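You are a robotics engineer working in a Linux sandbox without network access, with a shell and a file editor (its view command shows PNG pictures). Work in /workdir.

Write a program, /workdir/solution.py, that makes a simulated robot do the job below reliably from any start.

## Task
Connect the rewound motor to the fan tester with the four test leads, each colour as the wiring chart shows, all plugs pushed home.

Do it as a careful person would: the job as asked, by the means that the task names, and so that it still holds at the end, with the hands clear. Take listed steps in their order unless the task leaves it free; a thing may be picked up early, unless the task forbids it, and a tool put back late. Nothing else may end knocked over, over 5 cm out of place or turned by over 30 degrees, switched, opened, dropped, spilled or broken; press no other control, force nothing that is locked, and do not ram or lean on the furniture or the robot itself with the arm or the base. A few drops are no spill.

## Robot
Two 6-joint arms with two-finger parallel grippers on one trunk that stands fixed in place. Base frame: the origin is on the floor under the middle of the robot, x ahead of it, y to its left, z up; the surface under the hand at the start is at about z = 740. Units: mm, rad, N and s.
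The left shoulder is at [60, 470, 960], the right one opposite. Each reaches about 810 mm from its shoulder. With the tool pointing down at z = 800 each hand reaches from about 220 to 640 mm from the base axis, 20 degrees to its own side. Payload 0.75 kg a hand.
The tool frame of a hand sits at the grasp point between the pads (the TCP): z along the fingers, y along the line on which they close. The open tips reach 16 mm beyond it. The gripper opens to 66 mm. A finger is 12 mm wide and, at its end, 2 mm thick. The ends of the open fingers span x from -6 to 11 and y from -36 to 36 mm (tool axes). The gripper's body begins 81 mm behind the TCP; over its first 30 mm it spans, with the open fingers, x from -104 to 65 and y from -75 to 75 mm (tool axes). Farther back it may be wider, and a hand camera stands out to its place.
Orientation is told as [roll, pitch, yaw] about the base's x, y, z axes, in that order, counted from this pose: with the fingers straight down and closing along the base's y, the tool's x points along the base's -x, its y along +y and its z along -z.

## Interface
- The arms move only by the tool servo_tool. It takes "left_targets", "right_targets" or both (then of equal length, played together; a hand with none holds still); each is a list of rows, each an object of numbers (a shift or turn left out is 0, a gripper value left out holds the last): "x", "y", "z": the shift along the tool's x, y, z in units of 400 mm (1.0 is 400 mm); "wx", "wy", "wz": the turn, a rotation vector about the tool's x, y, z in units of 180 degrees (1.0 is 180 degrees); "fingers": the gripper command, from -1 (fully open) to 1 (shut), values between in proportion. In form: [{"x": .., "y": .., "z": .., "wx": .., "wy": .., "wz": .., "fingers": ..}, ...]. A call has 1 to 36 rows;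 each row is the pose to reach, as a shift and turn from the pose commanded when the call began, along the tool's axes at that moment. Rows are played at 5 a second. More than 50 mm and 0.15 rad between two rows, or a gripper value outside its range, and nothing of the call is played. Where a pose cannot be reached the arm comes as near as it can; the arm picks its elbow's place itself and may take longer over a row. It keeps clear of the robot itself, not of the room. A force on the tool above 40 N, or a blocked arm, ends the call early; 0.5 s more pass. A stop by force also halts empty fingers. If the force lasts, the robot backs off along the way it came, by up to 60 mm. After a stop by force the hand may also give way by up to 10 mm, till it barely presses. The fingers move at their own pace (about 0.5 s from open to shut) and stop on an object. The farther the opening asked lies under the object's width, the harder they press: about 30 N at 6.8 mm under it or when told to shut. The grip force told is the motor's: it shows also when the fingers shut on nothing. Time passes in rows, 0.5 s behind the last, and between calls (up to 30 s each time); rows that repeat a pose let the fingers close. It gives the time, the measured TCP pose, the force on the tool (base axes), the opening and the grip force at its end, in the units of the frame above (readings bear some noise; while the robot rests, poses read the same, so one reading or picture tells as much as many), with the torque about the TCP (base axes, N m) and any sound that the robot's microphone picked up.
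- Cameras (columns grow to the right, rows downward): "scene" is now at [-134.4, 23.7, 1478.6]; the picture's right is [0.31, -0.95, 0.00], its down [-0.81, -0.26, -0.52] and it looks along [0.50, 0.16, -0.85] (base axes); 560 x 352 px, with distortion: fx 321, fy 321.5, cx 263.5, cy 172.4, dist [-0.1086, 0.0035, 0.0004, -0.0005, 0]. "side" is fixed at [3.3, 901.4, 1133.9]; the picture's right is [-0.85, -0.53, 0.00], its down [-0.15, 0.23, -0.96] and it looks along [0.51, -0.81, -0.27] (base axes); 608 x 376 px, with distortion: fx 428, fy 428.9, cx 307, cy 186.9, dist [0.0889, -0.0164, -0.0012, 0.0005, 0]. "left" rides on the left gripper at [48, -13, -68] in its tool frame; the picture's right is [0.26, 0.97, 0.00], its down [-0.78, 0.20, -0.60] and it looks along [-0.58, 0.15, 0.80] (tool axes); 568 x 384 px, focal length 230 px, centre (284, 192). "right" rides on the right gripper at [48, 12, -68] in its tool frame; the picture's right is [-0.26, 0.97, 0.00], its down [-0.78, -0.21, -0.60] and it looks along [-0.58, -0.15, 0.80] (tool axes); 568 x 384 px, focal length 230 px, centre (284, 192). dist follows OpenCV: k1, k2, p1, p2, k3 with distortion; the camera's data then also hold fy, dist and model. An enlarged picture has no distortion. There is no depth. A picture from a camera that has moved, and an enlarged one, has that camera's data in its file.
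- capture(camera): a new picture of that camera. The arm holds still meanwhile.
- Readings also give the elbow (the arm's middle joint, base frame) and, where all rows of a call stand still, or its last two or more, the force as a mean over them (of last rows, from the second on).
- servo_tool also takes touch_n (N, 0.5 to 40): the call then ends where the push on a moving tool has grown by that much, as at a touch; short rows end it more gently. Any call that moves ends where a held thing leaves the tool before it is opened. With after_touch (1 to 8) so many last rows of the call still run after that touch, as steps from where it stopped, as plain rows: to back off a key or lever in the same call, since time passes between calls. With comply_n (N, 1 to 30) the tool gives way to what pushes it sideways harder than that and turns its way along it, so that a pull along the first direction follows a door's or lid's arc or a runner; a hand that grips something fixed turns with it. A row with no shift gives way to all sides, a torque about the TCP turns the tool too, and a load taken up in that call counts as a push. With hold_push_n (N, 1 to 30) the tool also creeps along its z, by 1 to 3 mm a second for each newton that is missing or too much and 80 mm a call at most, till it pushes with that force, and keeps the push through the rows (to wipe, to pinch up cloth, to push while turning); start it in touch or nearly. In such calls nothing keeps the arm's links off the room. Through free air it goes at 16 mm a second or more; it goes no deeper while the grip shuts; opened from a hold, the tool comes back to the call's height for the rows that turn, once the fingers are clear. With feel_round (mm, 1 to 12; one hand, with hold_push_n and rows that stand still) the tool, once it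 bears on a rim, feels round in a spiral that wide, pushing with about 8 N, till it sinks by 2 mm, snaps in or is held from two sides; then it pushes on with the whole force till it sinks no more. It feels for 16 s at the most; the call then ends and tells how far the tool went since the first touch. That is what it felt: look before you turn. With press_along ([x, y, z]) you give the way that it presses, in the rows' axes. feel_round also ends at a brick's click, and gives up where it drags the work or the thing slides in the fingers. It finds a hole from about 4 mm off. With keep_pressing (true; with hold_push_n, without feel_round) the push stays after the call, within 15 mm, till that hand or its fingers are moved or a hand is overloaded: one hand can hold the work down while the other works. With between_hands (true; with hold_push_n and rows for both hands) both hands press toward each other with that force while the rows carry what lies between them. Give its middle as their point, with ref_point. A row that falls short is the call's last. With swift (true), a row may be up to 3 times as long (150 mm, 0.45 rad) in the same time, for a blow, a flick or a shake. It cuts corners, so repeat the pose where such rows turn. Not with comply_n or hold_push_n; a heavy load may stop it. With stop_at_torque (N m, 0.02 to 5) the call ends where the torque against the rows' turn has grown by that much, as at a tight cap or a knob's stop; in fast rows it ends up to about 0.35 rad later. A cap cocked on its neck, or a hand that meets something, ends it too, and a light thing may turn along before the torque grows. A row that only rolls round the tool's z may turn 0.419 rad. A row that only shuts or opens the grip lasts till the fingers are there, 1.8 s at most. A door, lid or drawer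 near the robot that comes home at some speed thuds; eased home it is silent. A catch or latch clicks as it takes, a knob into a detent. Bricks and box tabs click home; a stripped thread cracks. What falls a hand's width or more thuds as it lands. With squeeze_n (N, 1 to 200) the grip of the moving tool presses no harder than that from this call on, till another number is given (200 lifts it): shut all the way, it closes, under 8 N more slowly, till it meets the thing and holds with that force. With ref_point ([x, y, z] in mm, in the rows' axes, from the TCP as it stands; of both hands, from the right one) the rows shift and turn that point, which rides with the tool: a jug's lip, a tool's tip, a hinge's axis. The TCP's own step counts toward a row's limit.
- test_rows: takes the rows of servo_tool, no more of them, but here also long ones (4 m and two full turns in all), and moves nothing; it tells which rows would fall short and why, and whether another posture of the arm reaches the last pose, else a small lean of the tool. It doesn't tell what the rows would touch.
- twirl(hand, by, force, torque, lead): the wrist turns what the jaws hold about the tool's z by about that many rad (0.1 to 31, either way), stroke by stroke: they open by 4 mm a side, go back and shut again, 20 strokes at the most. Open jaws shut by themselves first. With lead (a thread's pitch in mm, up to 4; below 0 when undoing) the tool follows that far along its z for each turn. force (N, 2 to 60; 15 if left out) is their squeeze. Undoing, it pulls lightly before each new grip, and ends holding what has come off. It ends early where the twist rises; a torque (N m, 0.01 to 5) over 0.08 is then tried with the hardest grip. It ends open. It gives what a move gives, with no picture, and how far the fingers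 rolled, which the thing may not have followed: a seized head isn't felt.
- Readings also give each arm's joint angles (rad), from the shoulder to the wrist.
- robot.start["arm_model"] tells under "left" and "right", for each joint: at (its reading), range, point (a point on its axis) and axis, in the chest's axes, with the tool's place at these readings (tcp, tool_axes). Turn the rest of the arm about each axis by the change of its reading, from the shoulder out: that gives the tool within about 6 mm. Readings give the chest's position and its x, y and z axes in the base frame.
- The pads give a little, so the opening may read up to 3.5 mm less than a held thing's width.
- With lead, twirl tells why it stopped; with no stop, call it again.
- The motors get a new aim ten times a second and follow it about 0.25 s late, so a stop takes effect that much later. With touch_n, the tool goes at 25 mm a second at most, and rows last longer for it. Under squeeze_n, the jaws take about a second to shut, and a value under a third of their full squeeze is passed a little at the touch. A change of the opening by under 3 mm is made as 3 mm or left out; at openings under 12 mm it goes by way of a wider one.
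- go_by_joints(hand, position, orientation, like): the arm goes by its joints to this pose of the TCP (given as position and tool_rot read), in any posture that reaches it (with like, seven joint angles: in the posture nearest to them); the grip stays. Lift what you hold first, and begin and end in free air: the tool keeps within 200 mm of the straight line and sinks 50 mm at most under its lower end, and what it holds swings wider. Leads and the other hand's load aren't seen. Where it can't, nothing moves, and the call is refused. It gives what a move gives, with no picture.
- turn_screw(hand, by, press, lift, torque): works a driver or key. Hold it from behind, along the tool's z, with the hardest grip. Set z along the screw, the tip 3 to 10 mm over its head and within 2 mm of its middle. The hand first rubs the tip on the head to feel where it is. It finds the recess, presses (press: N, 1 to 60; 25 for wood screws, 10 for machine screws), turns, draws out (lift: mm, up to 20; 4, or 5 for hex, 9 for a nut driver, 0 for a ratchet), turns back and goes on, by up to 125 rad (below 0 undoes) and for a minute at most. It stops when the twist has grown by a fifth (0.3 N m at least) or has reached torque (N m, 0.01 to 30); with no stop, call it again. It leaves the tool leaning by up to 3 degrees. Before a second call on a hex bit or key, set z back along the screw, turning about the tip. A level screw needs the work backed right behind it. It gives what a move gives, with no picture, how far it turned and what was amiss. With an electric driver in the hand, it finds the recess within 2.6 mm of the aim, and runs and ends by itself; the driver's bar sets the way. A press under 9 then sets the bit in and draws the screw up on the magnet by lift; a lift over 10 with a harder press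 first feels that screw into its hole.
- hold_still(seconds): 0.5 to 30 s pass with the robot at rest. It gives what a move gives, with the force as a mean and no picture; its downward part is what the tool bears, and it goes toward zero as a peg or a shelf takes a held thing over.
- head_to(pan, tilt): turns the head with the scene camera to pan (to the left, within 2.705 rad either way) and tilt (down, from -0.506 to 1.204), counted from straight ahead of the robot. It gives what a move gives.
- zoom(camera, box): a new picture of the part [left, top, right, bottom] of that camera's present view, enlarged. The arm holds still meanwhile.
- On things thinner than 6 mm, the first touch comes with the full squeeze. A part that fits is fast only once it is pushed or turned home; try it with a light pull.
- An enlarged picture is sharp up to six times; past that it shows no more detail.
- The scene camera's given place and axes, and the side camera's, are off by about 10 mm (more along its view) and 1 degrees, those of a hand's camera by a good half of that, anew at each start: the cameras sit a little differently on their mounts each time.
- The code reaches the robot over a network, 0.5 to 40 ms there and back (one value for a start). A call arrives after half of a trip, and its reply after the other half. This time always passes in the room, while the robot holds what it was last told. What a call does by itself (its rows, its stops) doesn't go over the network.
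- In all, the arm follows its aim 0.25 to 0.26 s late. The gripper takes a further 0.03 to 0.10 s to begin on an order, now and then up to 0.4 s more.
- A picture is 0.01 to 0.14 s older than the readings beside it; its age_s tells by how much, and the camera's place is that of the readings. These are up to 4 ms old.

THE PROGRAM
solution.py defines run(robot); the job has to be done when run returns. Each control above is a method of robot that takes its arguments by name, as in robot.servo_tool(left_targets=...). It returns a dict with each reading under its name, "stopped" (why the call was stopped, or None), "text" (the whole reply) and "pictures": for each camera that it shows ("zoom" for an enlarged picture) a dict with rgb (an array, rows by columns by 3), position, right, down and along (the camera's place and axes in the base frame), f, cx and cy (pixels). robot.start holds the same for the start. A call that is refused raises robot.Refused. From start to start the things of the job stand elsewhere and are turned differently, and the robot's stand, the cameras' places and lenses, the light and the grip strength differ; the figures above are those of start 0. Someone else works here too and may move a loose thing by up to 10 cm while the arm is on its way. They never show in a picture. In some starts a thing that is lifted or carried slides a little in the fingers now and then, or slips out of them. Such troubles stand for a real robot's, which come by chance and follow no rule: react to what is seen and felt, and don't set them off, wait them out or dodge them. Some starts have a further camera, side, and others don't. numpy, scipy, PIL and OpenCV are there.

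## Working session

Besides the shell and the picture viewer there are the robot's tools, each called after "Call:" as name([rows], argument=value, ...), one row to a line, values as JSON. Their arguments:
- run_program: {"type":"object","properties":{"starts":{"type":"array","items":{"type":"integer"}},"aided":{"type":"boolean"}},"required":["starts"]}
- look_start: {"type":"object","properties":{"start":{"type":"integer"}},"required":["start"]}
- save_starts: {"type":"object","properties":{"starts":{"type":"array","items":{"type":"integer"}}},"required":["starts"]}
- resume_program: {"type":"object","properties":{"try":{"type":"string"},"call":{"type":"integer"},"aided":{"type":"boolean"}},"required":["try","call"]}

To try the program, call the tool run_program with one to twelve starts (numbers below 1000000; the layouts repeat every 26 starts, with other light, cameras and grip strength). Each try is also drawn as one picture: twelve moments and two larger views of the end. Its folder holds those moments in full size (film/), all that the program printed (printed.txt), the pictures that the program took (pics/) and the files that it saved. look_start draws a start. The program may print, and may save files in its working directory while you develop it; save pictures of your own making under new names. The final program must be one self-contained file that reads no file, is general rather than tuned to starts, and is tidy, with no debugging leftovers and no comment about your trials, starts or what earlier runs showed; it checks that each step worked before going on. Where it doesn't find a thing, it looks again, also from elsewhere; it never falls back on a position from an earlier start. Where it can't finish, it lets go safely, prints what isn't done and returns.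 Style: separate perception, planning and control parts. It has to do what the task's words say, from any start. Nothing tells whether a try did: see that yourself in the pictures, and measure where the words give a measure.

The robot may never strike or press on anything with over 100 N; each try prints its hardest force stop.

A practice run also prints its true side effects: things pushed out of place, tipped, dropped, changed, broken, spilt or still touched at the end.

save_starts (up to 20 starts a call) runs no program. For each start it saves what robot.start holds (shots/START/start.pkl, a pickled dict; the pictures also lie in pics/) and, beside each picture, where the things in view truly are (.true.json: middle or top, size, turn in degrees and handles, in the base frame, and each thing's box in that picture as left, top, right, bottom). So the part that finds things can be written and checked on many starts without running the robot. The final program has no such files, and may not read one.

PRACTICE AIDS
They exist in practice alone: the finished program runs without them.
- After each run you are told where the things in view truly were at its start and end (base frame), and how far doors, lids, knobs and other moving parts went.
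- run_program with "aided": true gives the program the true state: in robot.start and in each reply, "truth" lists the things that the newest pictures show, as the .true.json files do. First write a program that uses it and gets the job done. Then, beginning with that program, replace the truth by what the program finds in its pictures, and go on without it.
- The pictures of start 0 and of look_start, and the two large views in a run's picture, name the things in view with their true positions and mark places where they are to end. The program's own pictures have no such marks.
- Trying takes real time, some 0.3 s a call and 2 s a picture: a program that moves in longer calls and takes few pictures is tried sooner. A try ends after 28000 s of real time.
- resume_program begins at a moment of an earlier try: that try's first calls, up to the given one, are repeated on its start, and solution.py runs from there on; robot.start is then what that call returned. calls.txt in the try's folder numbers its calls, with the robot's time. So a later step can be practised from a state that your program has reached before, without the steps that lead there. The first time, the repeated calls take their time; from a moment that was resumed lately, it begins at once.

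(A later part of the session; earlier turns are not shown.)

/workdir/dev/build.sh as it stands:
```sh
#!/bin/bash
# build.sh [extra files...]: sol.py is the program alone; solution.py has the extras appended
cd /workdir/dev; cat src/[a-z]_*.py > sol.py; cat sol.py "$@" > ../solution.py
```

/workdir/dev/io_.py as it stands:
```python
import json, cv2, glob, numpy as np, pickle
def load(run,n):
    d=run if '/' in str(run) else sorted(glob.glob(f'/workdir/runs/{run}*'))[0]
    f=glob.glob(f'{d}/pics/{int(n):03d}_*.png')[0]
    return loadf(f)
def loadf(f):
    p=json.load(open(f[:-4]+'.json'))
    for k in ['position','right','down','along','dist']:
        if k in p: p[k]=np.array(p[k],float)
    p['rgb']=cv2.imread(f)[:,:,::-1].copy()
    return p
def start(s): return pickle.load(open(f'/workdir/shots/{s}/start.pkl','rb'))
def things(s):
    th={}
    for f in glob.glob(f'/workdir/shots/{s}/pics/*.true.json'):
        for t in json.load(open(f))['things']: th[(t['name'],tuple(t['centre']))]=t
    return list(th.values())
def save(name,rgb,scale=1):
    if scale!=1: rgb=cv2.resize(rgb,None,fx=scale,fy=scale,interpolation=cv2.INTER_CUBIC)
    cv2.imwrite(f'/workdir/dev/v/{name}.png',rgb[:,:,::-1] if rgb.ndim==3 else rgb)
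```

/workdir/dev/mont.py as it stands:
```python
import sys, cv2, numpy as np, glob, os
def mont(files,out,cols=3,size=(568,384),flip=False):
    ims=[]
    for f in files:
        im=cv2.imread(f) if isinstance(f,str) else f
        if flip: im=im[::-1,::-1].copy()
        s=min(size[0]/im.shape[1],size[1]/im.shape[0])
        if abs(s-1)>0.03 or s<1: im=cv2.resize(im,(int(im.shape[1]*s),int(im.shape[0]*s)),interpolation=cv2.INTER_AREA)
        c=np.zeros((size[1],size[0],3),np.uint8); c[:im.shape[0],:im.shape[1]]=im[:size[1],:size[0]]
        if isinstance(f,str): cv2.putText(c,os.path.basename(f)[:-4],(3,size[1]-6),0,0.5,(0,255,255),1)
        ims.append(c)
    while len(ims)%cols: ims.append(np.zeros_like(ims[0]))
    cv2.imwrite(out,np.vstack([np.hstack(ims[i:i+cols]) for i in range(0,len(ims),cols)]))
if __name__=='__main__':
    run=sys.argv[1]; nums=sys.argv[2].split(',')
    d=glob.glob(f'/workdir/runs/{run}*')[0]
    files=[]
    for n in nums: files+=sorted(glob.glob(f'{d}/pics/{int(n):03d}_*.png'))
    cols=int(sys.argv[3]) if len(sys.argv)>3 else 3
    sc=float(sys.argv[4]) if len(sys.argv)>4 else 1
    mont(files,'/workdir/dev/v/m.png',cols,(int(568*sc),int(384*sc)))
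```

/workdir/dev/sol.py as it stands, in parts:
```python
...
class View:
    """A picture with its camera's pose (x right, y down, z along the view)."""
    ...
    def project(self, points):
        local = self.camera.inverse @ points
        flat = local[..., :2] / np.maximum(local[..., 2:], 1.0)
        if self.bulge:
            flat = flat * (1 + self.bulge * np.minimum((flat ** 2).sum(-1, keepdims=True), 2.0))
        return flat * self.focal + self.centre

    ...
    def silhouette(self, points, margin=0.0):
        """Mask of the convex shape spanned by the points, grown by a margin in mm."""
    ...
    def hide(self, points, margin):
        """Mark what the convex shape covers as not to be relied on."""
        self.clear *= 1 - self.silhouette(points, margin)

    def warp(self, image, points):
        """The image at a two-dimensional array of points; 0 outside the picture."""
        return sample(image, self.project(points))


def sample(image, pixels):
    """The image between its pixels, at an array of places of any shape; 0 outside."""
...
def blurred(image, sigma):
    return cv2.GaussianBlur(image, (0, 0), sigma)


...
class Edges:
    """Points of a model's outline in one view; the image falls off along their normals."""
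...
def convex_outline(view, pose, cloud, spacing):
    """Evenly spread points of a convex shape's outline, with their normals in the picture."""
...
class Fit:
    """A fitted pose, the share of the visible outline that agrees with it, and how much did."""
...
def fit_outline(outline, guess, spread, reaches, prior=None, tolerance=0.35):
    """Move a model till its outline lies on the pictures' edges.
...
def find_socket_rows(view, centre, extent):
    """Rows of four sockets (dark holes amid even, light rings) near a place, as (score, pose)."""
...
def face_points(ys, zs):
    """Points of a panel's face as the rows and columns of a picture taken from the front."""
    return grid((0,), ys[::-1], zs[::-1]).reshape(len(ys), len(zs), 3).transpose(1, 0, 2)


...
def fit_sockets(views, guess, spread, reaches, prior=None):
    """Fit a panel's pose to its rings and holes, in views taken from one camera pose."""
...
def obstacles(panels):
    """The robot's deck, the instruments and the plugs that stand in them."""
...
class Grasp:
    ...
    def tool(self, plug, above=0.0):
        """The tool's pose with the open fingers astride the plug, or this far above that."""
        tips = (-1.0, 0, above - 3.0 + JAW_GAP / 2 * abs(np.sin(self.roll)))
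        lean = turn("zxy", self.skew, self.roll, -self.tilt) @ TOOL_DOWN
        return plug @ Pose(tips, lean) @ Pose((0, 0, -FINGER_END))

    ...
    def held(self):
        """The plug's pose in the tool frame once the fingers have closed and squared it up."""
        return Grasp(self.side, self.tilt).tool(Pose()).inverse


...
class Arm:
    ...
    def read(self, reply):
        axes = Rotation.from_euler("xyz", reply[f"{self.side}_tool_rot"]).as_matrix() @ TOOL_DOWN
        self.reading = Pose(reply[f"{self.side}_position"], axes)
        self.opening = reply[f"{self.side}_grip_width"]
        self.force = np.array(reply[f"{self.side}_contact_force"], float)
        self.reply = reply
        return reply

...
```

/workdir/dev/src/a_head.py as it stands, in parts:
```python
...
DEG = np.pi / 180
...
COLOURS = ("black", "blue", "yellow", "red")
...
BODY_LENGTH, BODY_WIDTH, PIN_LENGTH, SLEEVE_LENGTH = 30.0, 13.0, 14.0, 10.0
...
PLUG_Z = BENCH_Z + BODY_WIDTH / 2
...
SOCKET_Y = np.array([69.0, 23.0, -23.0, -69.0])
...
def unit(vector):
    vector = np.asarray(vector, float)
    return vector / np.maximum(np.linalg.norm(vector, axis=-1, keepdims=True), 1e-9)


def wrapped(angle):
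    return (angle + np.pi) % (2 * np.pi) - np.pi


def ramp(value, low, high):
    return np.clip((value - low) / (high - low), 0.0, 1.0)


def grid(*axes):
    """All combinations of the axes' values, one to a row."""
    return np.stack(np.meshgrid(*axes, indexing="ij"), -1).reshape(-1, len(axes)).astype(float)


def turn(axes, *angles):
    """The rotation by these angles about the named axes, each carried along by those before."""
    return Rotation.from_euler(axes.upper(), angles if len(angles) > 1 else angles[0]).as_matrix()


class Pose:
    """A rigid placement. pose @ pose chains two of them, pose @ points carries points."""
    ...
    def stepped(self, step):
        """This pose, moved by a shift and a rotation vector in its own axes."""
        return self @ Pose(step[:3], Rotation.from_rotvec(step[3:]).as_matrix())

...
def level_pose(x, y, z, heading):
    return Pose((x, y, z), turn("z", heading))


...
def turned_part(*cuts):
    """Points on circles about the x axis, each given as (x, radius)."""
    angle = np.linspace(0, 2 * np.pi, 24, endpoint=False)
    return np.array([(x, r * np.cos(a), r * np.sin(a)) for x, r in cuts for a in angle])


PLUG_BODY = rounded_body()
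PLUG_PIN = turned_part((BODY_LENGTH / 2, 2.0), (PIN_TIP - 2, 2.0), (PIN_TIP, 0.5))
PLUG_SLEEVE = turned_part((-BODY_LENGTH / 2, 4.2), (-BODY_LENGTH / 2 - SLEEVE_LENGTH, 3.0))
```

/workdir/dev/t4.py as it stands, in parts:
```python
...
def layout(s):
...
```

View /workdir/dev/v/m1.png

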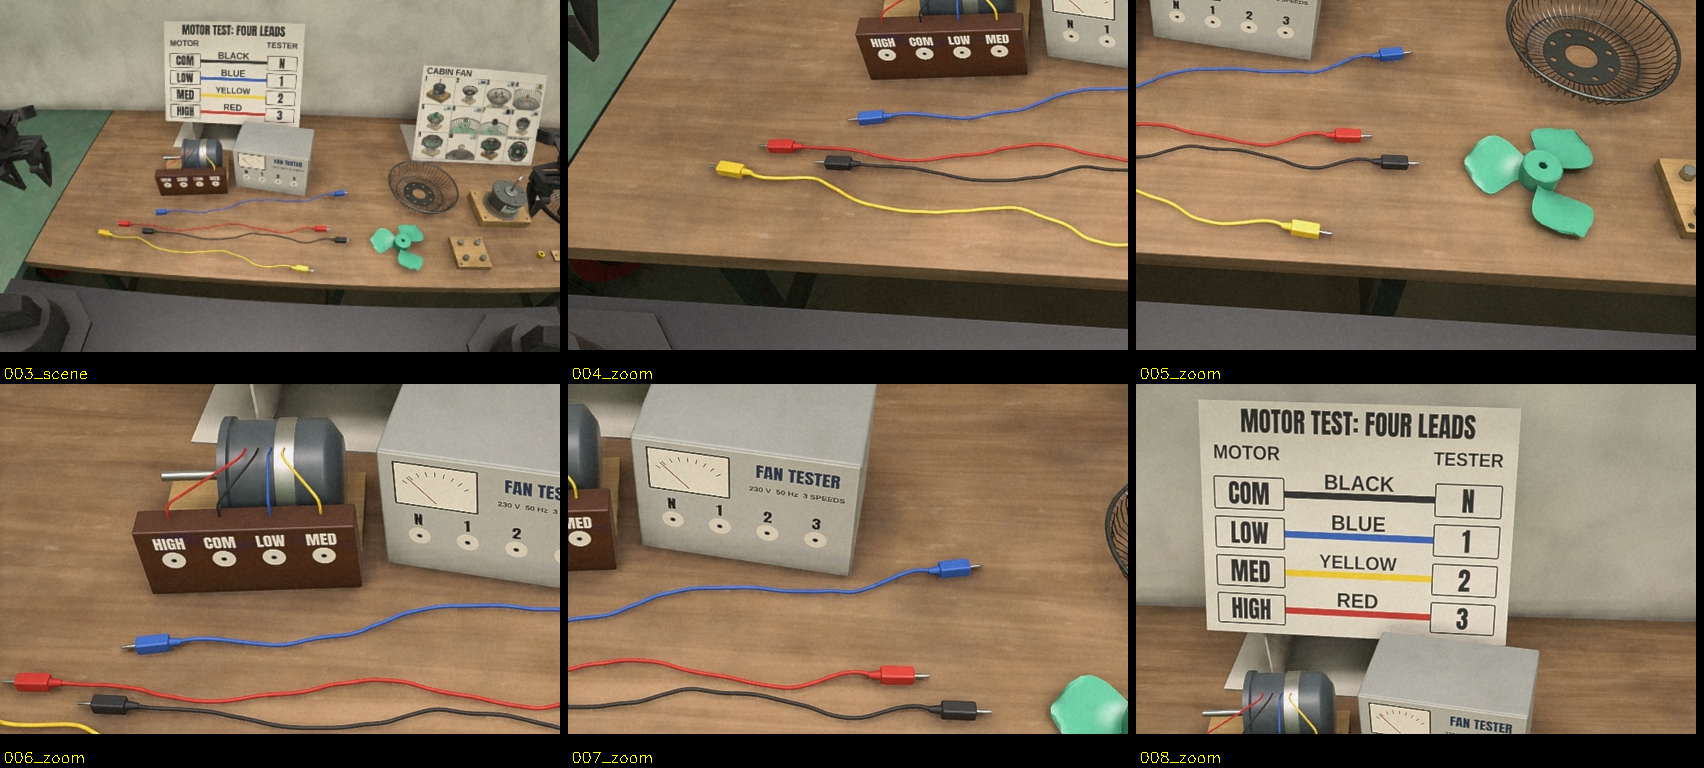

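View /workdir/dev/v/m2.png

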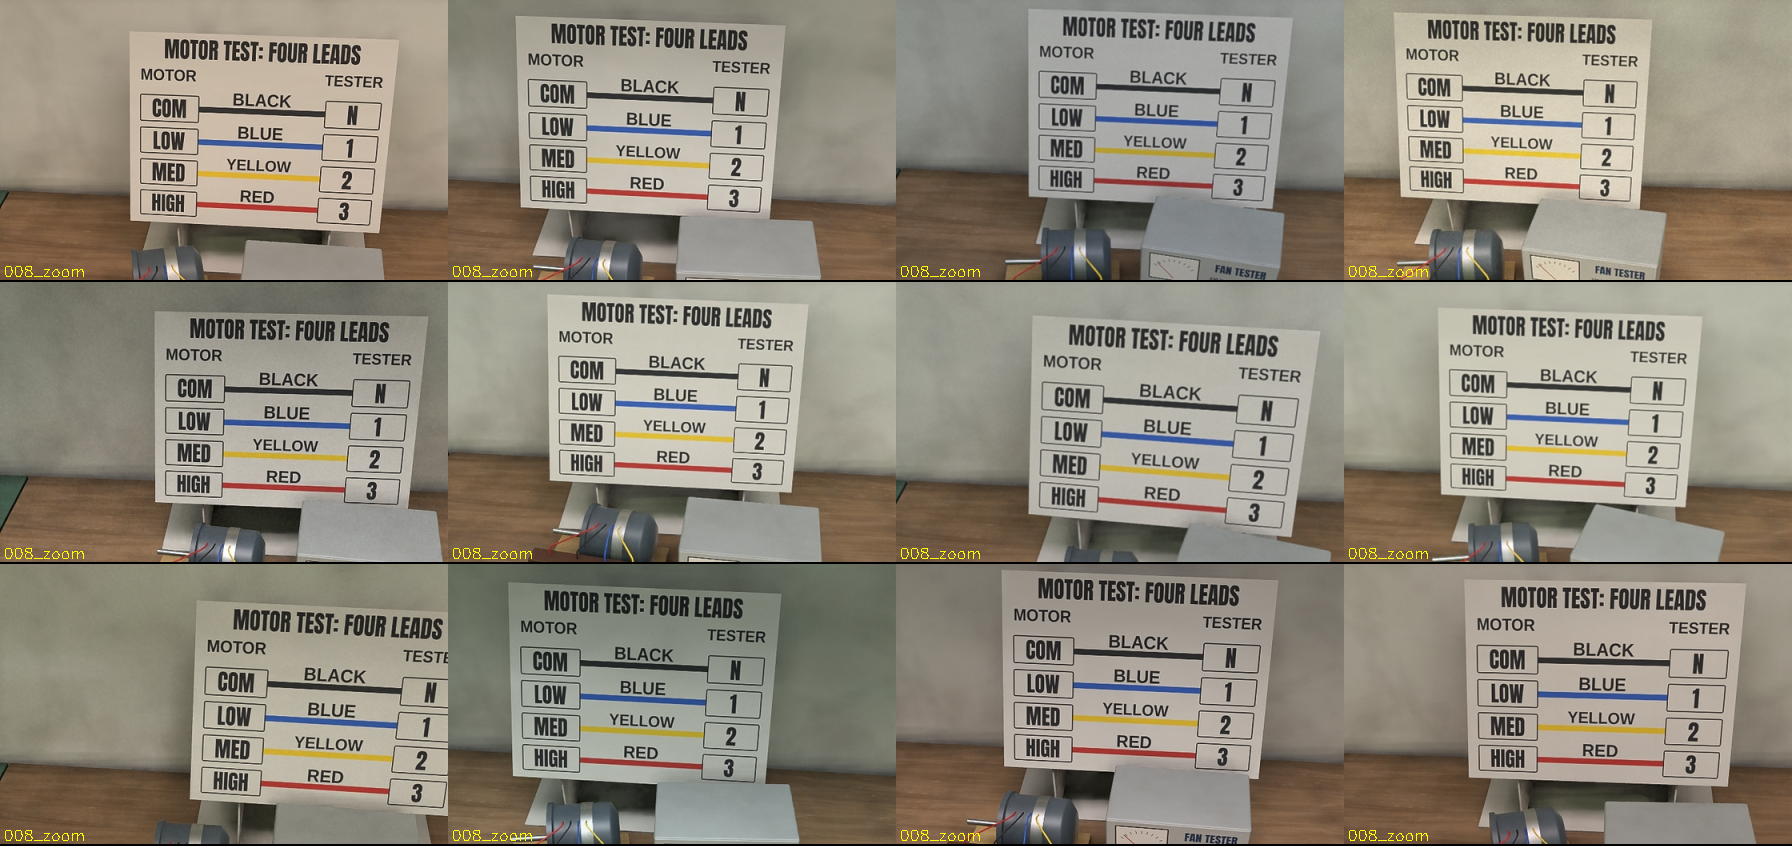

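```bash
cd /workdir/dev; ls /workdir/runs/012_start3 | head -40; cat > c1.py <<'E'
from io_ import *; from sol import *
from mont import mont
ims=[]
for s in (1,3,5,7,9,11):
    v=View(load(f'/workdir/runs/005_start{s}',8))
    T={t['name']:t for t in things(s)}; c=[t for n,t in T.items() if 'chart' in n]
    print(s,c[:1])
    x=c[0]['centre'][0] if c else 770
    P=level_pose(x,80,930,0)@face_points(np.arange(-284,284.),np.arange(-192,192.))
    ims.append(v.warp(v.rgb,P).astype(np.uint8)[:,:,::-1].copy())
mont(ims,'v/m.png',3)
print([ (t['name'],t['centre'],t.get('size')) for t in things(4)])
E
python c1.py
```

```text
calls.txt
d01_plug.png
d02_plug.png
d03_plug.png
d04_held.png
d05_high.png
d06_near.png
d07_wide.png
d08_near.png
d09_wide.png
d10_plug.png
d11_plug.png
d12_plug.png
d13_held.png
d14_high.png
d15_near.png
d16_wide.png
d17_near.png
d18_wide.png
film
film.png
pics
printed.txt
solution.py
1 []
3 []
5 []
7 [{'name': 'wiring chart', 'centre': [713.0, 5.0, 928.0], 'size': [420.0, 193.0, 375.0], 'yaw': -93.0, 'tilt': 0, 'foot_top_z': [740.0, 1115.0], 'box': [11, 194, 314, 384]}]
9 []
11 []
[('yellow test lead', [338.0, 212.0, 743.0], None), ('yellow test plug', [373.0, 481.0, 746.0], [13.0, 13.0, 54.0]), ('yellow test plug', [304.0, -58.0, 746.0], [13.0, 13.0, 54.0]), ('black test lead', [390.0, 100.0, 743.0], None), ('black test plug', [389.0, 360.0, 746.0], [13.0, 13.0, 54.0]), ('black test plug', [393.0, -160.0, 746.0], [13.0, 13.0, 54.0]), ('red test lead', [416.0, 162.0, 743.0], None), ('red test plug', [408.0, 435.0, 746.0], [13.0, 13.0, 54.0]), ('red test plug', [426.0, -109.0, 746.0], [13.0, 13.0, 54.0]), ('blue test lead', [504.0, 85.0, 743.0], None), ('blue test plug', [455.0, 341.0, 746.0], [13.0, 13.0, 54.0]), ('blue test plug', [555.0, -169.0, 746.0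], [13.0, 13.0, 54.0]), ('cabin fan rotor', [387.0, -324.0, 754.0], [141.0, 143.0, 28.0]), ('fan tester', [621.0, 28.0, 815.0], [210.0, 130.0, 150.0])]
```

View /workdir/dev/v/m.png

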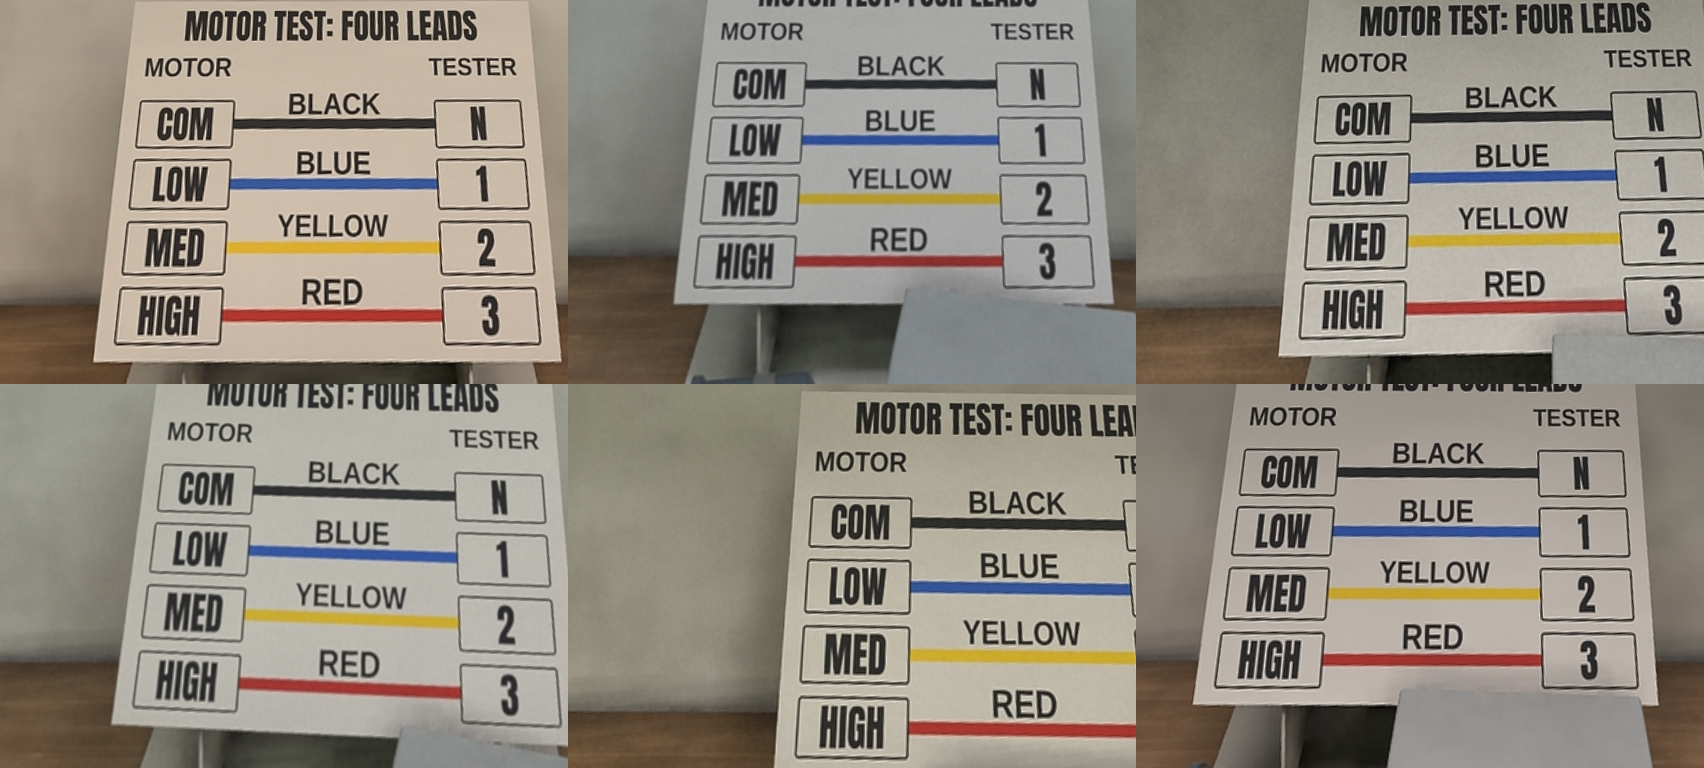

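```bash
cd /workdir/dev; cat > src/e_chart.py <<'E'

# =================================================================================================
# Perception: the wiring chart
# =================================================================================================

def ink_colour(passed):
    """The name of an ink that lets this share of the paper's red, green and blue through."""
    red, green, blue = passed
    if max(passed) - min(passed) < 0.15:
        return "black"
    return "blue" if blue > red else "yellow" if green - blue > red - green else "red"


def find_chart_bars(view, middle):
    """The chart's coloured bars about an upright plane through a point, or None.

    Returns each colour's left and right end in that plane, which need not be the board's own.
    """
    plane = Pose(middle) @ face_points(np.arange(-560.0, 561), np.arange(-200.0, 261))
    image = blurred(view.warp(view.rgb, plane), 0.8)
    paper = cv2.morphologyEx(image, cv2.MORPH_CLOSE, np.ones((23, 1))) + 1
    passed = image / paper
    ink = (passed.min(2) < 0.62) & (paper.min(2) > 0.6 * paper.max(2)) & (paper.min(2) > 60)
    labels, _ = ndimage.label(ndimage.binary_opening(ink, np.ones((5, 21))))
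    bars = {colour: [] for colour in COLOURS}
    for index, (_, span) in enumerate(ndimage.find_objects(labels), 1):
        if 130 < span.stop - span.start < 300:
            rows, columns = np.nonzero(labels == index)
            line = np.polyfit(columns, rows, 1)
            if np.std(rows - np.polyval(line, columns)) < 4.5:
                ends = [plane[0, x] - (0, 0, np.polyval(line, x)) for x in (span.start, span.stop - 1)]
                bars[ink_colour(np.median(passed[rows, columns], 0))].append(np.array(ends))

    def unevenness(stack):
        steps = np.diff(sorted(stack, key=lambda bar: bar[0, 2]), axis=0)
        return np.abs(steps - steps.mean(0)).max()

    stack = min(itertools.product(*bars.values()), key=unevenness, default=None)
    return dict(zip(COLOURS, stack)) if stack and unevenness(stack) < 12 else None


def word_shape(patch):
    """The word amid a patch, brought to a standard place and size."""
    ink = np.abs(patch - np.median(np.r_[patch[0], patch[-1], patch[:, 0], patch[:, -1]]))
    strength = np.percentile(ink, 97) + 1e-3
    labels, _ = ndimage.label(ink > 0.45 * strength)
    rim = np.r_[labels[0], labels[-1], labels[:, 0], labels[:, -1], 0]
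    rows, columns = np.nonzero(~np.isin(labels, rim))
    if len(rows) < 20:
        return np.zeros(48 * 24)
    places = grid(np.linspace(-2.1, 2.1, 48), np.linspace(-2.0, 2.0, 24))
    places = places * (columns.std(), rows.std()) + (columns.mean(), rows.mean())
    shape = blurred(sample(ink.astype(np.float32), places).reshape(48, 24), 1.0).ravel()
    return unit(shape - shape.mean())


def chart_words(view, bars, end):
    """The shapes of the words at the left (0) or right (1) ends of the bars, in COLOURS' order."""
    ends = sorted((bar[end] for bar in bars.values()), key=lambda point: point[2])
    spots = grid(np.linspace(0.112, -0.112, 48), np.linspace(-0.2, 0.2, 86)).reshape(48, 86, 2)
    shapes = []
    for colour in COLOURS:
        along = bars[colour][1] - bars[colour][0]
        axes = np.array([unit(ends[-1] - ends[0]) * np.linalg.norm(along), along])
        centre = bars[colour][end] + (0.235 if end else -0.235) * along
        shapes.append(word_shape(view.warp(view.rgb[..., 1], centre + spots @ axes)))
    return np.array(shapes)


def socket_words(view, pose):
    """The shapes of the words printed above a panel's sockets."""
    patch = face_points(np.arange(-22, 22, 0.4), np.arange(11, 32, 0.4))
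    return np.array([word_shape(view.warp(view.rgb[..., 1], pose @ (patch + (0, y, 0)))) for y in SOCKET_Y])


def match_words(on_chart, on_panel):
    """Each colour's socket by the likeness of the words, or None if that is in doubt."""
    likeness = on_chart @ on_panel.T
    ranked = sorted((likeness[range(4), order].sum(), order) for order in itertools.permutations(range(4)))
    (second, _), (best, order) = ranked[-2:]
    return dict(zip(COLOURS, order)) if best > 2.2 and best - second > 0.15 else None
E
./build.sh; cat > c2.py <<'E'
from io_ import *; from sol import *; from t2 import truepanel
np.set_printoptions(precision=2,suppress=True,linewidth=200)
for s in range(1,13):
    d=f'/workdir/runs/005_start{s}'
    v=View(load(d,8)); base=View(load(d,3))
    b0=find_chart_bars(base,(770,80,930)); bars=find_chart_bars(v,(770,80,930))
    print(s,b0 is not None,bars is not None,end=' ')
    if not bars: print(); continue
    for e,n in ((0,6),(1,7)):
        w=View(load(d,n)); rows=find_socket_rows(w,(520,80),(130,380))
        rows=[r for r in rows if r[0]>0.85]; r=(max if e==0 else min)(rows,key=lambda r:r[1].position[1])
        p=fit_sockets([w],r[1],(3,3,.3,.003,.003,.05),(2,1,1)).pose
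        A,B=chart_words(v,bars,e),socket_words(w,p); Lk=A@B.T
        rk=sorted((Lk[range(4),o].sum(),o) for o in itertools.permutations(range(4)))
        print(rk[-1][1],Lk[range(4),rk[-1][1]],round(rk[-1][0]-rk[-2][0],2),end=' | ')
    print()
E
python c2.py
```

```text
1 False True (1, 2, 3, 0) [0.41 0.98 0.99 0.98] 0.23 | (0, 1, 2, 3) [-0.15  0.    0.98  0.98] 0.11 | 
2 False True (2, 1, 3, 0) [0.   0.3  0.99 0.99] 0.14 | (0, 1, 2, 3) [-0.84  0.52  0.95  0.98] 0.06 | 
3 False True (1, 2, 3, 0) [-0.82  0.44  0.94  0.97] 0.1 | (0, 1, 2, 3) [0.33 0.76 0.31 0.98] 0.21 | 
4 False True (1, 2, 3, 0) [0.93 0.64 0.98 0.98] 0.25 | (0, 1, 2, 3) [0.81 0.88 0.98 0.98] 0.65 | 
5 False True (1, 2, 3, 0) [0.   0.84 0.98 0.98] 0.1 | (1, 0, 2, 3) [-0.51  0.    0.98  0.98] 0.09 | 
6 False True (2, 1, 3, 0) [-0.69  0.54  0.99  0.97] 0.14 | (2, 0, 1, 3) [-0.31  0.    0.76  0.98] 0.1 | 
7 False True (1, 2, 3, 0) [0.24 0.9  0.97 0.97] 0.24 | (0, 1, 2, 3) [0.97 0.96 0.98 0.98] 0.67 | 
8 False True (1, 2, 3, 0) [-0.26  0.85  0.97  0.96] 0.26 | (0, 1, 2, 3) [0.6  0.45 0.98 0.98] 0.61 | 
9 False True (1, 2, 3, 0) [0.   0.97 0.99 0.99] 0.19 | (0, 1, 2, 3) [0.   0.63 0.98 0.98] 0.29 | 
10 False True (1, 2, 3, 0) [0.7  0.88 0.99 0.99] 0.22 | (1, 0, 2, 3) [0.   0.   0.98 0.98] 0.0 | 
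11 False True (1, 2, 3, 0) [0.17 0.97 0.99 0.96] 0.23 | (1, 0, 2, 3) [0.   0.   0.98 0.98] 0.0 | 
12 True True (2, 1, 3, 0) [-0.28  0.69  0.99  0.98] 0.06 | (1, 0, 2, 3) [-0.55  0.    0.98  0.99] 0.06 | 
```

```bash
cd /workdir/dev; cat > c3.py <<'E'
from io_ import *; from sol import *
from mont import mont
ims=[]
for s,n in ((2,8),(10,8),(2,3)):
    view=View(load(f'/workdir/runs/005_start{s}',n))
    plane = Pose((770,80,930)) @ face_points(np.arange(-560.0, 561), np.arange(-200.0, 261))
    image = blurred(view.warp(view.rgb, plane), 0.8)
    paper = cv2.morphologyEx(image, cv2.MORPH_CLOSE, np.ones((23, 1))) + 1
    passed = image / paper
    ink = (passed.min(2) < 0.62) & (paper.min(2) > 0.6 * paper.max(2)) & (paper.min(2) > 60)
    o=ndimage.binary_opening(ink, np.ones((5, 21)))
    im=image.astype(np.uint8); im[o]=(0,255,0)
    b=find_chart_bars(view,(770,80,930)); print(b)
    ims.append(im[:,280:900,::-1].copy())
mont(ims,'v/m.png',3,(620,461))
E
python c3.py
```

```text
{'black': array([[ 770.       ,  226.       , 1018.0272644],
       [ 770.       ,   25.       , 1017.3586016]]), 'blue': array([[770.        , 233.        , 958.50271605],
       [770.        ,  26.        , 958.49874207]]), 'yellow': array([[770.        , 240.        , 896.19102493],
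       [770.        ,  26.        , 895.54961444]]), 'red': array([[770.        , 247.        , 829.30768016],
       [770.        ,  28.        , 828.86489246]])}
{'black': array([[ 770.        ,  237.        , 1010.26260817],
       [ 770.        ,   33.        , 1009.03216354]]), 'blue': array([[770.        , 244.        , 949.80054344],
       [770.        ,  34.        , 948.46612201]]), 'yellow': array([[770.        , 251.        , 886.15785766],
       [770.        ,  35.        , 884.53570344]]), 'red': array([[770.        , 260.        , 817.7215155 ],
       [770.        ,  36.        , 816.35475684]])}
None
```

View /workdir/dev/v/m.png

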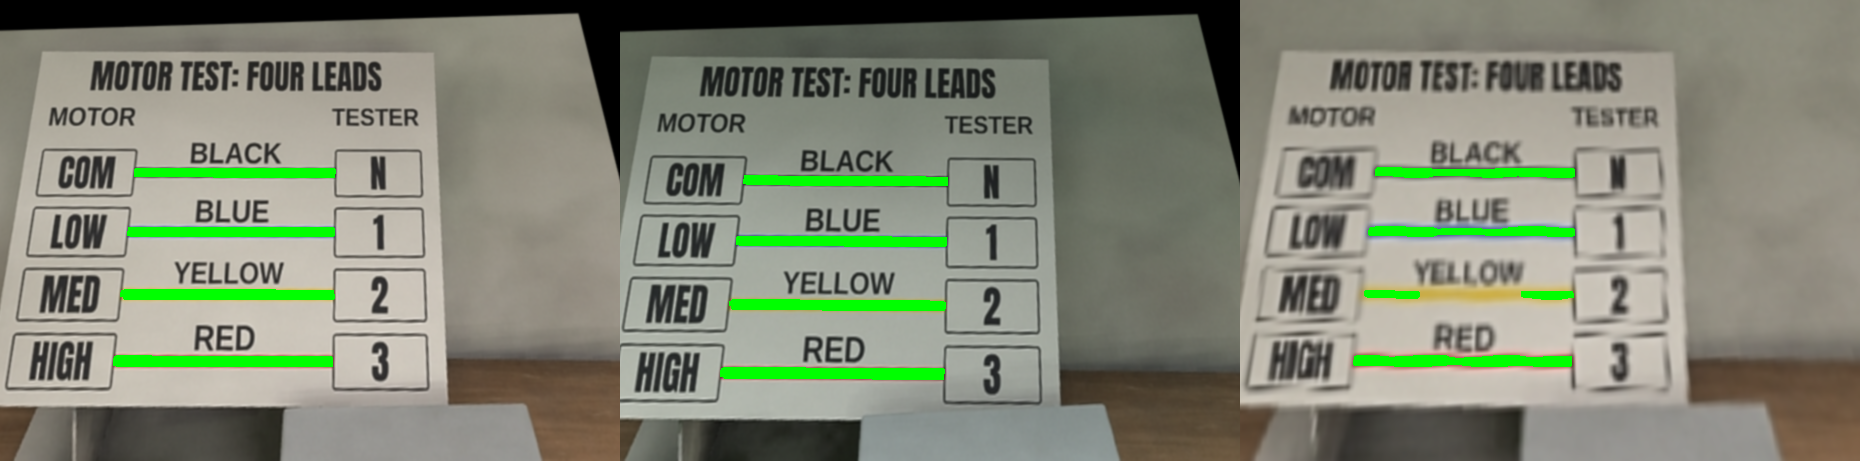

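```bash
cd /workdir/dev; python - <<'E'
s=open('src/e_chart.py').read()
a=s.index('def chart_words'); b=s.index('def socket_words')
s=s[:a]+'''def chart_words(view, bars, end):
    """The shapes of the words at the left (0) or right (1) ends of the bars, in COLOURS' order."""
    rows = sorted(COLOURS, key=lambda colour: -bars[colour][0, 2])
    ends = view.project(np.concatenate([bars[colour] for colour in rows]))
    to_picture = cv2.findHomography(grid(range(4), (0, 1)), ends)[0]
    box = grid(np.linspace(-0.345, 0.345, 48), np.linspace(-0.195, 0.195, 86)).reshape(48, 86, 2)
    boxes = [box + (rows.index(colour), 1.235 if end else -0.235) for colour in COLOURS]
    return np.array([word_shape(sample(view.rgb[..., 1], cv2.perspectiveTransform(box, to_picture)))
                     for box in boxes])


'''+s[b:]
s=s.replace('np.ones((23, 1))','np.ones((45, 1))').replace('passed.min(2) < 0.62','passed.min(2) < 0.68')
open('src/e_chart.py','w').write(s)
E
./build.sh; python c2.py
```

```text
1 True True (1, 2, 3, 0) [0.99 0.99 0.98 0.98] 0.27 | (0, 1, 2, 3) [0.96 0.97 0.99 0.98] 0.55 | 
2 True True (1, 2, 3, 0) [0.96 0.99 0.99 0.99] 0.26 | (0, 1, 2, 3) [0.99 0.98 0.98 0.99] 0.57 | 
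3 True True (1, 2, 3, 0) [0.98 0.96 0.97 0.97] 0.3 | (0, 1, 2, 3) [0.97 0.98 0.99 0.98] 0.58 | 
4 True True (1, 2, 3, 0) [0.98 0.98 0.98 0.98] 0.28 | (0, 1, 2, 3) [0.98 0.95 0.98 0.98] 0.51 | 
5 True True (1, 2, 3, 0) [0.99 0.99 0.99 0.99] 0.32 | (0, 1, 2, 3) [0.98 0.98 0.98 0.98] 0.56 | 
6 True True (1, 2, 3, 0) [0.99 0.99 0.99 0.97] 0.28 | (0, 1, 2, 3) [0.97 0.98 0.98 0.99] 0.61 | 
7 True True (1, 2, 3, 0) [0.98 0.97 0.97 0.97] 0.26 | (0, 1, 2, 3) [0.97 0.98 0.99 0.99] 0.61 | 
8 True True (1, 2, 3, 0) [0.97 0.97 0.97 0.94] 0.22 | (0, 1, 2, 3) [0.97 0.97 0.99 0.98] 0.55 | 
9 True True (1, 2, 3, 0) [0.99 0.99 0.99 0.99] 0.33 | (0, 1, 2, 3) [0.95 0.97 0.99 0.99] 0.45 | 
10 True True (1, 2, 3, 0) [0.98 0.99 0.99 0.99] 0.3 | (0, 1, 2, 3) [0.98 0.98 0.98 0.99] 0.53 | 
11 True True (1, 2, 3, 0) [0.99 0.99 0.99 0.99] 0.34 | (0, 1, 2, 3) [0.97 0.96 0.98 0.99] 0.59 | 
12 True True (1, 2, 3, 0) [0.99 0.99 0.98 0.99] 0.27 | (0, 1, 2, 3) [0.99 0.98 0.98 0.99] 0.48 | 
```

```bash
cd /workdir/dev; cat > src/c_plug.py <<'E'

# =================================================================================================
# Perception: plugs
# =================================================================================================

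# Weights of red, green and blue that make each plug stand out from wood, shadow and panels.
CONTRAST = {"black": (-2, 0, 1), "red": (1, -2, 0), "yellow": (0, 1, -2), "blue": (-1.3, 0, 1)}


def wood_colour(view):
    """The bench top's colour in this view, by which all other colours are judged."""
    rgb = view.rgb[::3, ::3][view.clear[::3, ::3] > 0] + 4
    warm, cool = np.log(rgb[:, 0] / rgb[:, 1]), np.log(rgb[:, 2] / rgb[:, 1])
    woody = (warm > 0.08) & (warm < 0.55) & (cool < -0.08) & (cool > -0.6) & (rgb[:, 1] > 45)
    return np.median(rgb[woody], 0) if woody.sum() > 200 else np.array([140.0, 108.0, 82.0])


def colour_mask(view, colour):
    """From 0 to 1: how surely each pixel shows a plug of this colour, or "wood"."""
    logs = np.log(blurred(view.rgb, 0.8) + 4) - np.log(wood_colour(view))
    red, blue, light = logs[..., 0] - logs[..., 1], logs[..., 2] - logs[..., 1], logs[..., 1]
    factors = {
        "red": [(red, 0.3, 0.6), (logs[..., 0], -0.9, -0.6)],
        "yellow": [(blue, -0.3, -0.6), (red, 0.45, 0.25), (light, -0.9, -0.6)],
        "blue": [(blue, 0.4, 0.65), (red, -0.25, -0.45)],
        "black": [(blue - red, 0.05, 0.2), (light, -0.2, -0.55), (blue - red, 1.1, 0.8)],
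        "wood": [(np.hypot(red, blue), 0.3, 0.2), (light, -1.1, -0.8)],
    }[colour]
    return (np.prod([ramp(*factor) for factor in factors], 0) * view.clear).astype(np.float32)


def plug_match(view, mask, places, headings):
    """How well a plug lying at each of the places with each of the headings explains the mask."""
    sight = places.mean(0) - view.camera.position
    smear = sight[:2] / abs(sight[2]) * BODY_WIDTH / 2
    body = grid(np.linspace(-13, 13, 7), (-5, 0, 5))
    sleeve, pin = grid((-19, -22, -25), (0,)), grid((22, 26), (0,))
    cord = grid((-34, -42), np.arange(-9, 10, 3))
    scores = np.empty((len(places), len(headings)))
    for index, heading in enumerate(headings):
        axes = turn("z", heading)[:, :2]
        ahead, aside = np.abs(smear @ axes[:2]) + (BODY_LENGTH / 2 + 2.5, BODY_WIDTH / 2 + 2.5)
        border = np.r_[grid(np.linspace(-12, 12, 5), (-aside, aside)), grid((ahead,), (-5, 5))]

        def seen(pattern):
            return view.warp(mask, places[:, None] + pattern @ axes.T)

        tail = seen(cord).reshape(len(places), 2, -1).max(2).mean(1)
        scores[:, index] = (seen(body).mean(1) - seen(border).mean(1)
                            + 0.15 * (seen(sleeve).mean(1) + tail) - 0.1 * seen(pin).mean(1))
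    return scores


def find_plugs(view, colour, centre, extent):
    """Plugs of this colour on the bench within the extent about a centre, as (score, pose)."""
    mask, wood = colour_mask(view, colour), colour_mask(view, "wood")
    xs, ys = (np.arange(c - e, c + e, 1.5) for c, e in zip(centre, extent))
    places = grid(xs, ys, (PLUG_Z,)).reshape(len(xs), len(ys), 3)
    top = view.warp(mask, places)
    blobs = (blurred(top, 3.0) - blurred(top, 10.0)) * (blurred(view.warp(wood, places), 12.0) > 0.2)
    peaks = np.argwhere((blobs == ndimage.maximum_filter(blobs, 17)) & (blobs > 0.3))
    plugs = []
    for peak in sorted(map(tuple, peaks), key=lambda at: -blobs[at])[:14]:
        place, heading = places[peak], 0.0
        for shifts, turns in ((np.arange(-9, 10, 3.0), np.arange(0, 360, 12.0)),
                              (np.arange(-3, 3.1, 1.0), np.arange(-10, 11, 2.5))):
            near, headings = place + grid(shifts, shifts, (0,)), heading + turns * DEG
            scores = ndimage.uniform_filter1d(plug_match(view, mask, near, headings), 3, axis=1, mode="nearest")
            at, angle = np.unravel_index(scores.argmax(), scores.shape)
            place, heading = near[at], headings[angle]
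        pose = level_pose(*place, wrapped(heading))
        whole = view.warp(view.clear, pose @ grid((-28, 0, 24), (-7, 7), (0,))).min() > 0.9
        flanks = view.warp(wood, pose @ grid(np.arange(-15, 16, 5), (-22, -17, 17, 22), (0,)))
        if whole and flanks.mean() > 0.3:
            plugs.append((scores.max(), pose))
    return best_apart(plugs)


def best_apart(plugs, least_score=0.7):
    """The scored plugs that are good enough, best first, without repeats."""
    kept = []
    for score, pose in sorted(plugs, key=lambda plug: -plug[0]):
        if score > least_score and all(np.linalg.norm(pose.position - p.position) > 40 for _, p in kept):
            kept.append((score, pose))
    return kept


def fit_plug(view, colour, guess, spread, reaches):
    """Fit a plug's body and cable sleeve to a close view."""
    image = blurred(view.rgb @ np.float32(CONTRAST[colour]), 0.8)

    def outline(pose):
        edges = []
        for part, others in ((PLUG_BODY, (PLUG_PIN, PLUG_SLEEVE, PLUG_CORD)), (PLUG_SLEEVE, (PLUG_BODY, PLUG_CORD))):
            points, normals = convex_outline(view, pose, part, 0.5)
            covered = sum(view.silhouette(pose @ other, 0.5) for other in others)
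            free = sample(covered, view.project(pose @ points)) < 0.1
            edges.append(Edges(view, image, points[free], normals[free], 12.0))
        return edges

    return fit_outline(outline, guess, spread, reaches)


def fit_held_plug(view, colour, held):
    """Fit the plug between the fingers, allowing for a slide. Poses are in the tool frame."""
    fits = [fit_plug(view, colour, view.tool @ held.stepped((ahead, 0, up, 0, 0, 0)),
                     (3, 0.3, 3, 0.005, 0.04, 0.005), (2.5, 1.5, 1, 1))
            for ahead, up in ((0, 0), (-5, 0), (5, 0), (0, -3), (0, 3))]
    best = max(fits, key=lambda fit: fit.count * fit.share)
    return Fit(view.tool.inverse @ best.pose, best.share, best.count)


def hide_plug(view, pose):
    for part in (PLUG_BODY, PLUG_PIN, PLUG_SLEEVE):
        view.hide(pose @ part, 0.5)
E
python - <<'E'
s=open('/workdir/dev/src/a_head.py').read()
s=s.replace('''PLUG_SLEEVE = turned_part((-BODY_LENGTH / 2, 4.2), (-BODY_LENGTH / 2 - SLEEVE_LENGTH, 3.0))
''','''PLUG_SLEEVE = turned_part((-BODY_LENGTH / 2, 4.2), (-BODY_LENGTH / 2 - SLEEVE_LENGTH, 3.0))
PLUG_CORD = turned_part((-BODY_LENGTH / 2 - SLEEVE_LENGTH + 1, 3.0), (-45, 8.0))
''')
open('/workdir/dev/src/a_head.py','w').write(s)
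E
./build.sh; cat > t5.py <<'E'
from io_ import *; from sol import *; from t4 import layout
import time
for s in range(1,13):
    T=things(s); t0=time.time(); res={c:[] for c in COLOURS}; P,L=layout(s)
    for n in (4,5):
        v=View(load(f'/workdir/runs/005_start{s}',n))
        for b in obstacles(P.values())[1:]: v.hide(b.corners,0)
        for c in COLOURS: res[c]+=find_plugs(v,c,(410,80),(230,500))
    o=[]
    for c in COLOURS:
        for sc,p in best_apart(res[c]):
            tr=[t for t in T if t['name']==c+' test plug']; t=min(tr,key=lambda t:np.linalg.norm(p.position-t['centre']))
            e=p.position-t['centre']
            o.append(f"{c[:3]}:{sc:.2f}"+(f"({p.position[0]:.0f},{p.position[1]:.0f},{p.heading/DEG:.0f})" if np.linalg.norm(e)>35 else ''))
    print(s,*o,f'{time.time()-t0:.1f}s')
E
python t5.py
```

```text
1 bla:1.28 bla:1.21 blu:1.28 blu:1.28 yel:1.30 yel:1.30 yel:0.76(318,17,70) yel:0.72(334,88,93) yel:0.70(366,294,-84) red:1.30 red:1.29 0.6s
2 bla:1.28 bla:1.20 bla:0.86(506,-396,-170) bla:0.74(220,486,-79) blu:1.28 blu:1.23 yel:1.30 yel:1.30 red:1.30 red:1.29 0.6s
3 bla:1.26 bla:1.24 bla:0.97(253,560,34) bla:0.86(246,458,84) bla:0.75(477,120,-82) bla:0.74(248,300,-82) bla:0.70(244,-138,79) blu:1.27 blu:1.24 yel:1.30 yel:1.30 yel:0.71(384,31,62) red:1.30 red:1.29 0.9s
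4 bla:1.25 bla:1.23 bla:1.12(639,210,-82) bla:1.02(628,306,98) bla:0.92(586,-422,-130) bla:0.85(558,-328,-158) bla:0.79(538,-418,170) bla:0.78(570,-368,125) bla:0.74(242,-144,-70) bla:0.71(231,326,-50) blu:1.22 blu:1.21 yel:1.26 yel:0.71 red:1.29 red:1.28 0.8s
5 bla:1.25 bla:0.78(201,479,-84) blu:1.28 blu:1.25 yel:1.29 yel:1.22 red:1.30 red:1.29 0.5s
6 bla:1.26 bla:1.26 bla:0.87(250,458,93) bla:0.80(568,-412,-163) bla:0.80(592,273,84) bla:0.76(516,156,92) bla:0.75(514,112,-98) bla:0.71(248,-136,74) blu:1.27 blu:1.24 yel:1.30 yel:1.30 yel:0.72(422,336,-84) red:1.29 red:1.29 0.8s
7 bla:1.17 bla:0.93 blu:1.27 blu:1.27 yel:1.30 red:1.30 red:1.29 0.6s
8 bla:1.24 bla:1.15 bla:0.82(512,-381,-163) bla:0.74(216,503,-82) blu:1.24 blu:1.23 yel:1.30 yel:1.30 red:1.29 red:1.29 0.6s
9 bla:1.25 bla:1.20 bla:0.78(206,-358,96) blu:1.29 blu:1.27 yel:1.30 red:1.30 red:1.30 0.5s
10 bla:1.26 bla:1.04 bla:0.94(492,-380,-158) bla:0.78(475,-419,62) bla:0.73(202,522,-82) blu:1.25 blu:1.22 yel:1.11 yel:0.72 red:1.29 red:1.29 0.6s
11 bla:1.28 bla:1.24 bla:0.92(524,-380,-158) bla:0.74(503,-421,62) blu:1.29 blu:1.28 yel:1.29 yel:1.26 red:1.30 red:1.30 0.6s
12 bla:1.27 bla:1.24 bla:0.70(185,392,-74) blu:1.29 blu:1.29 yel:1.30 yel:1.30 yel:0.73 red:1.30 red:1.30 0.7s
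```

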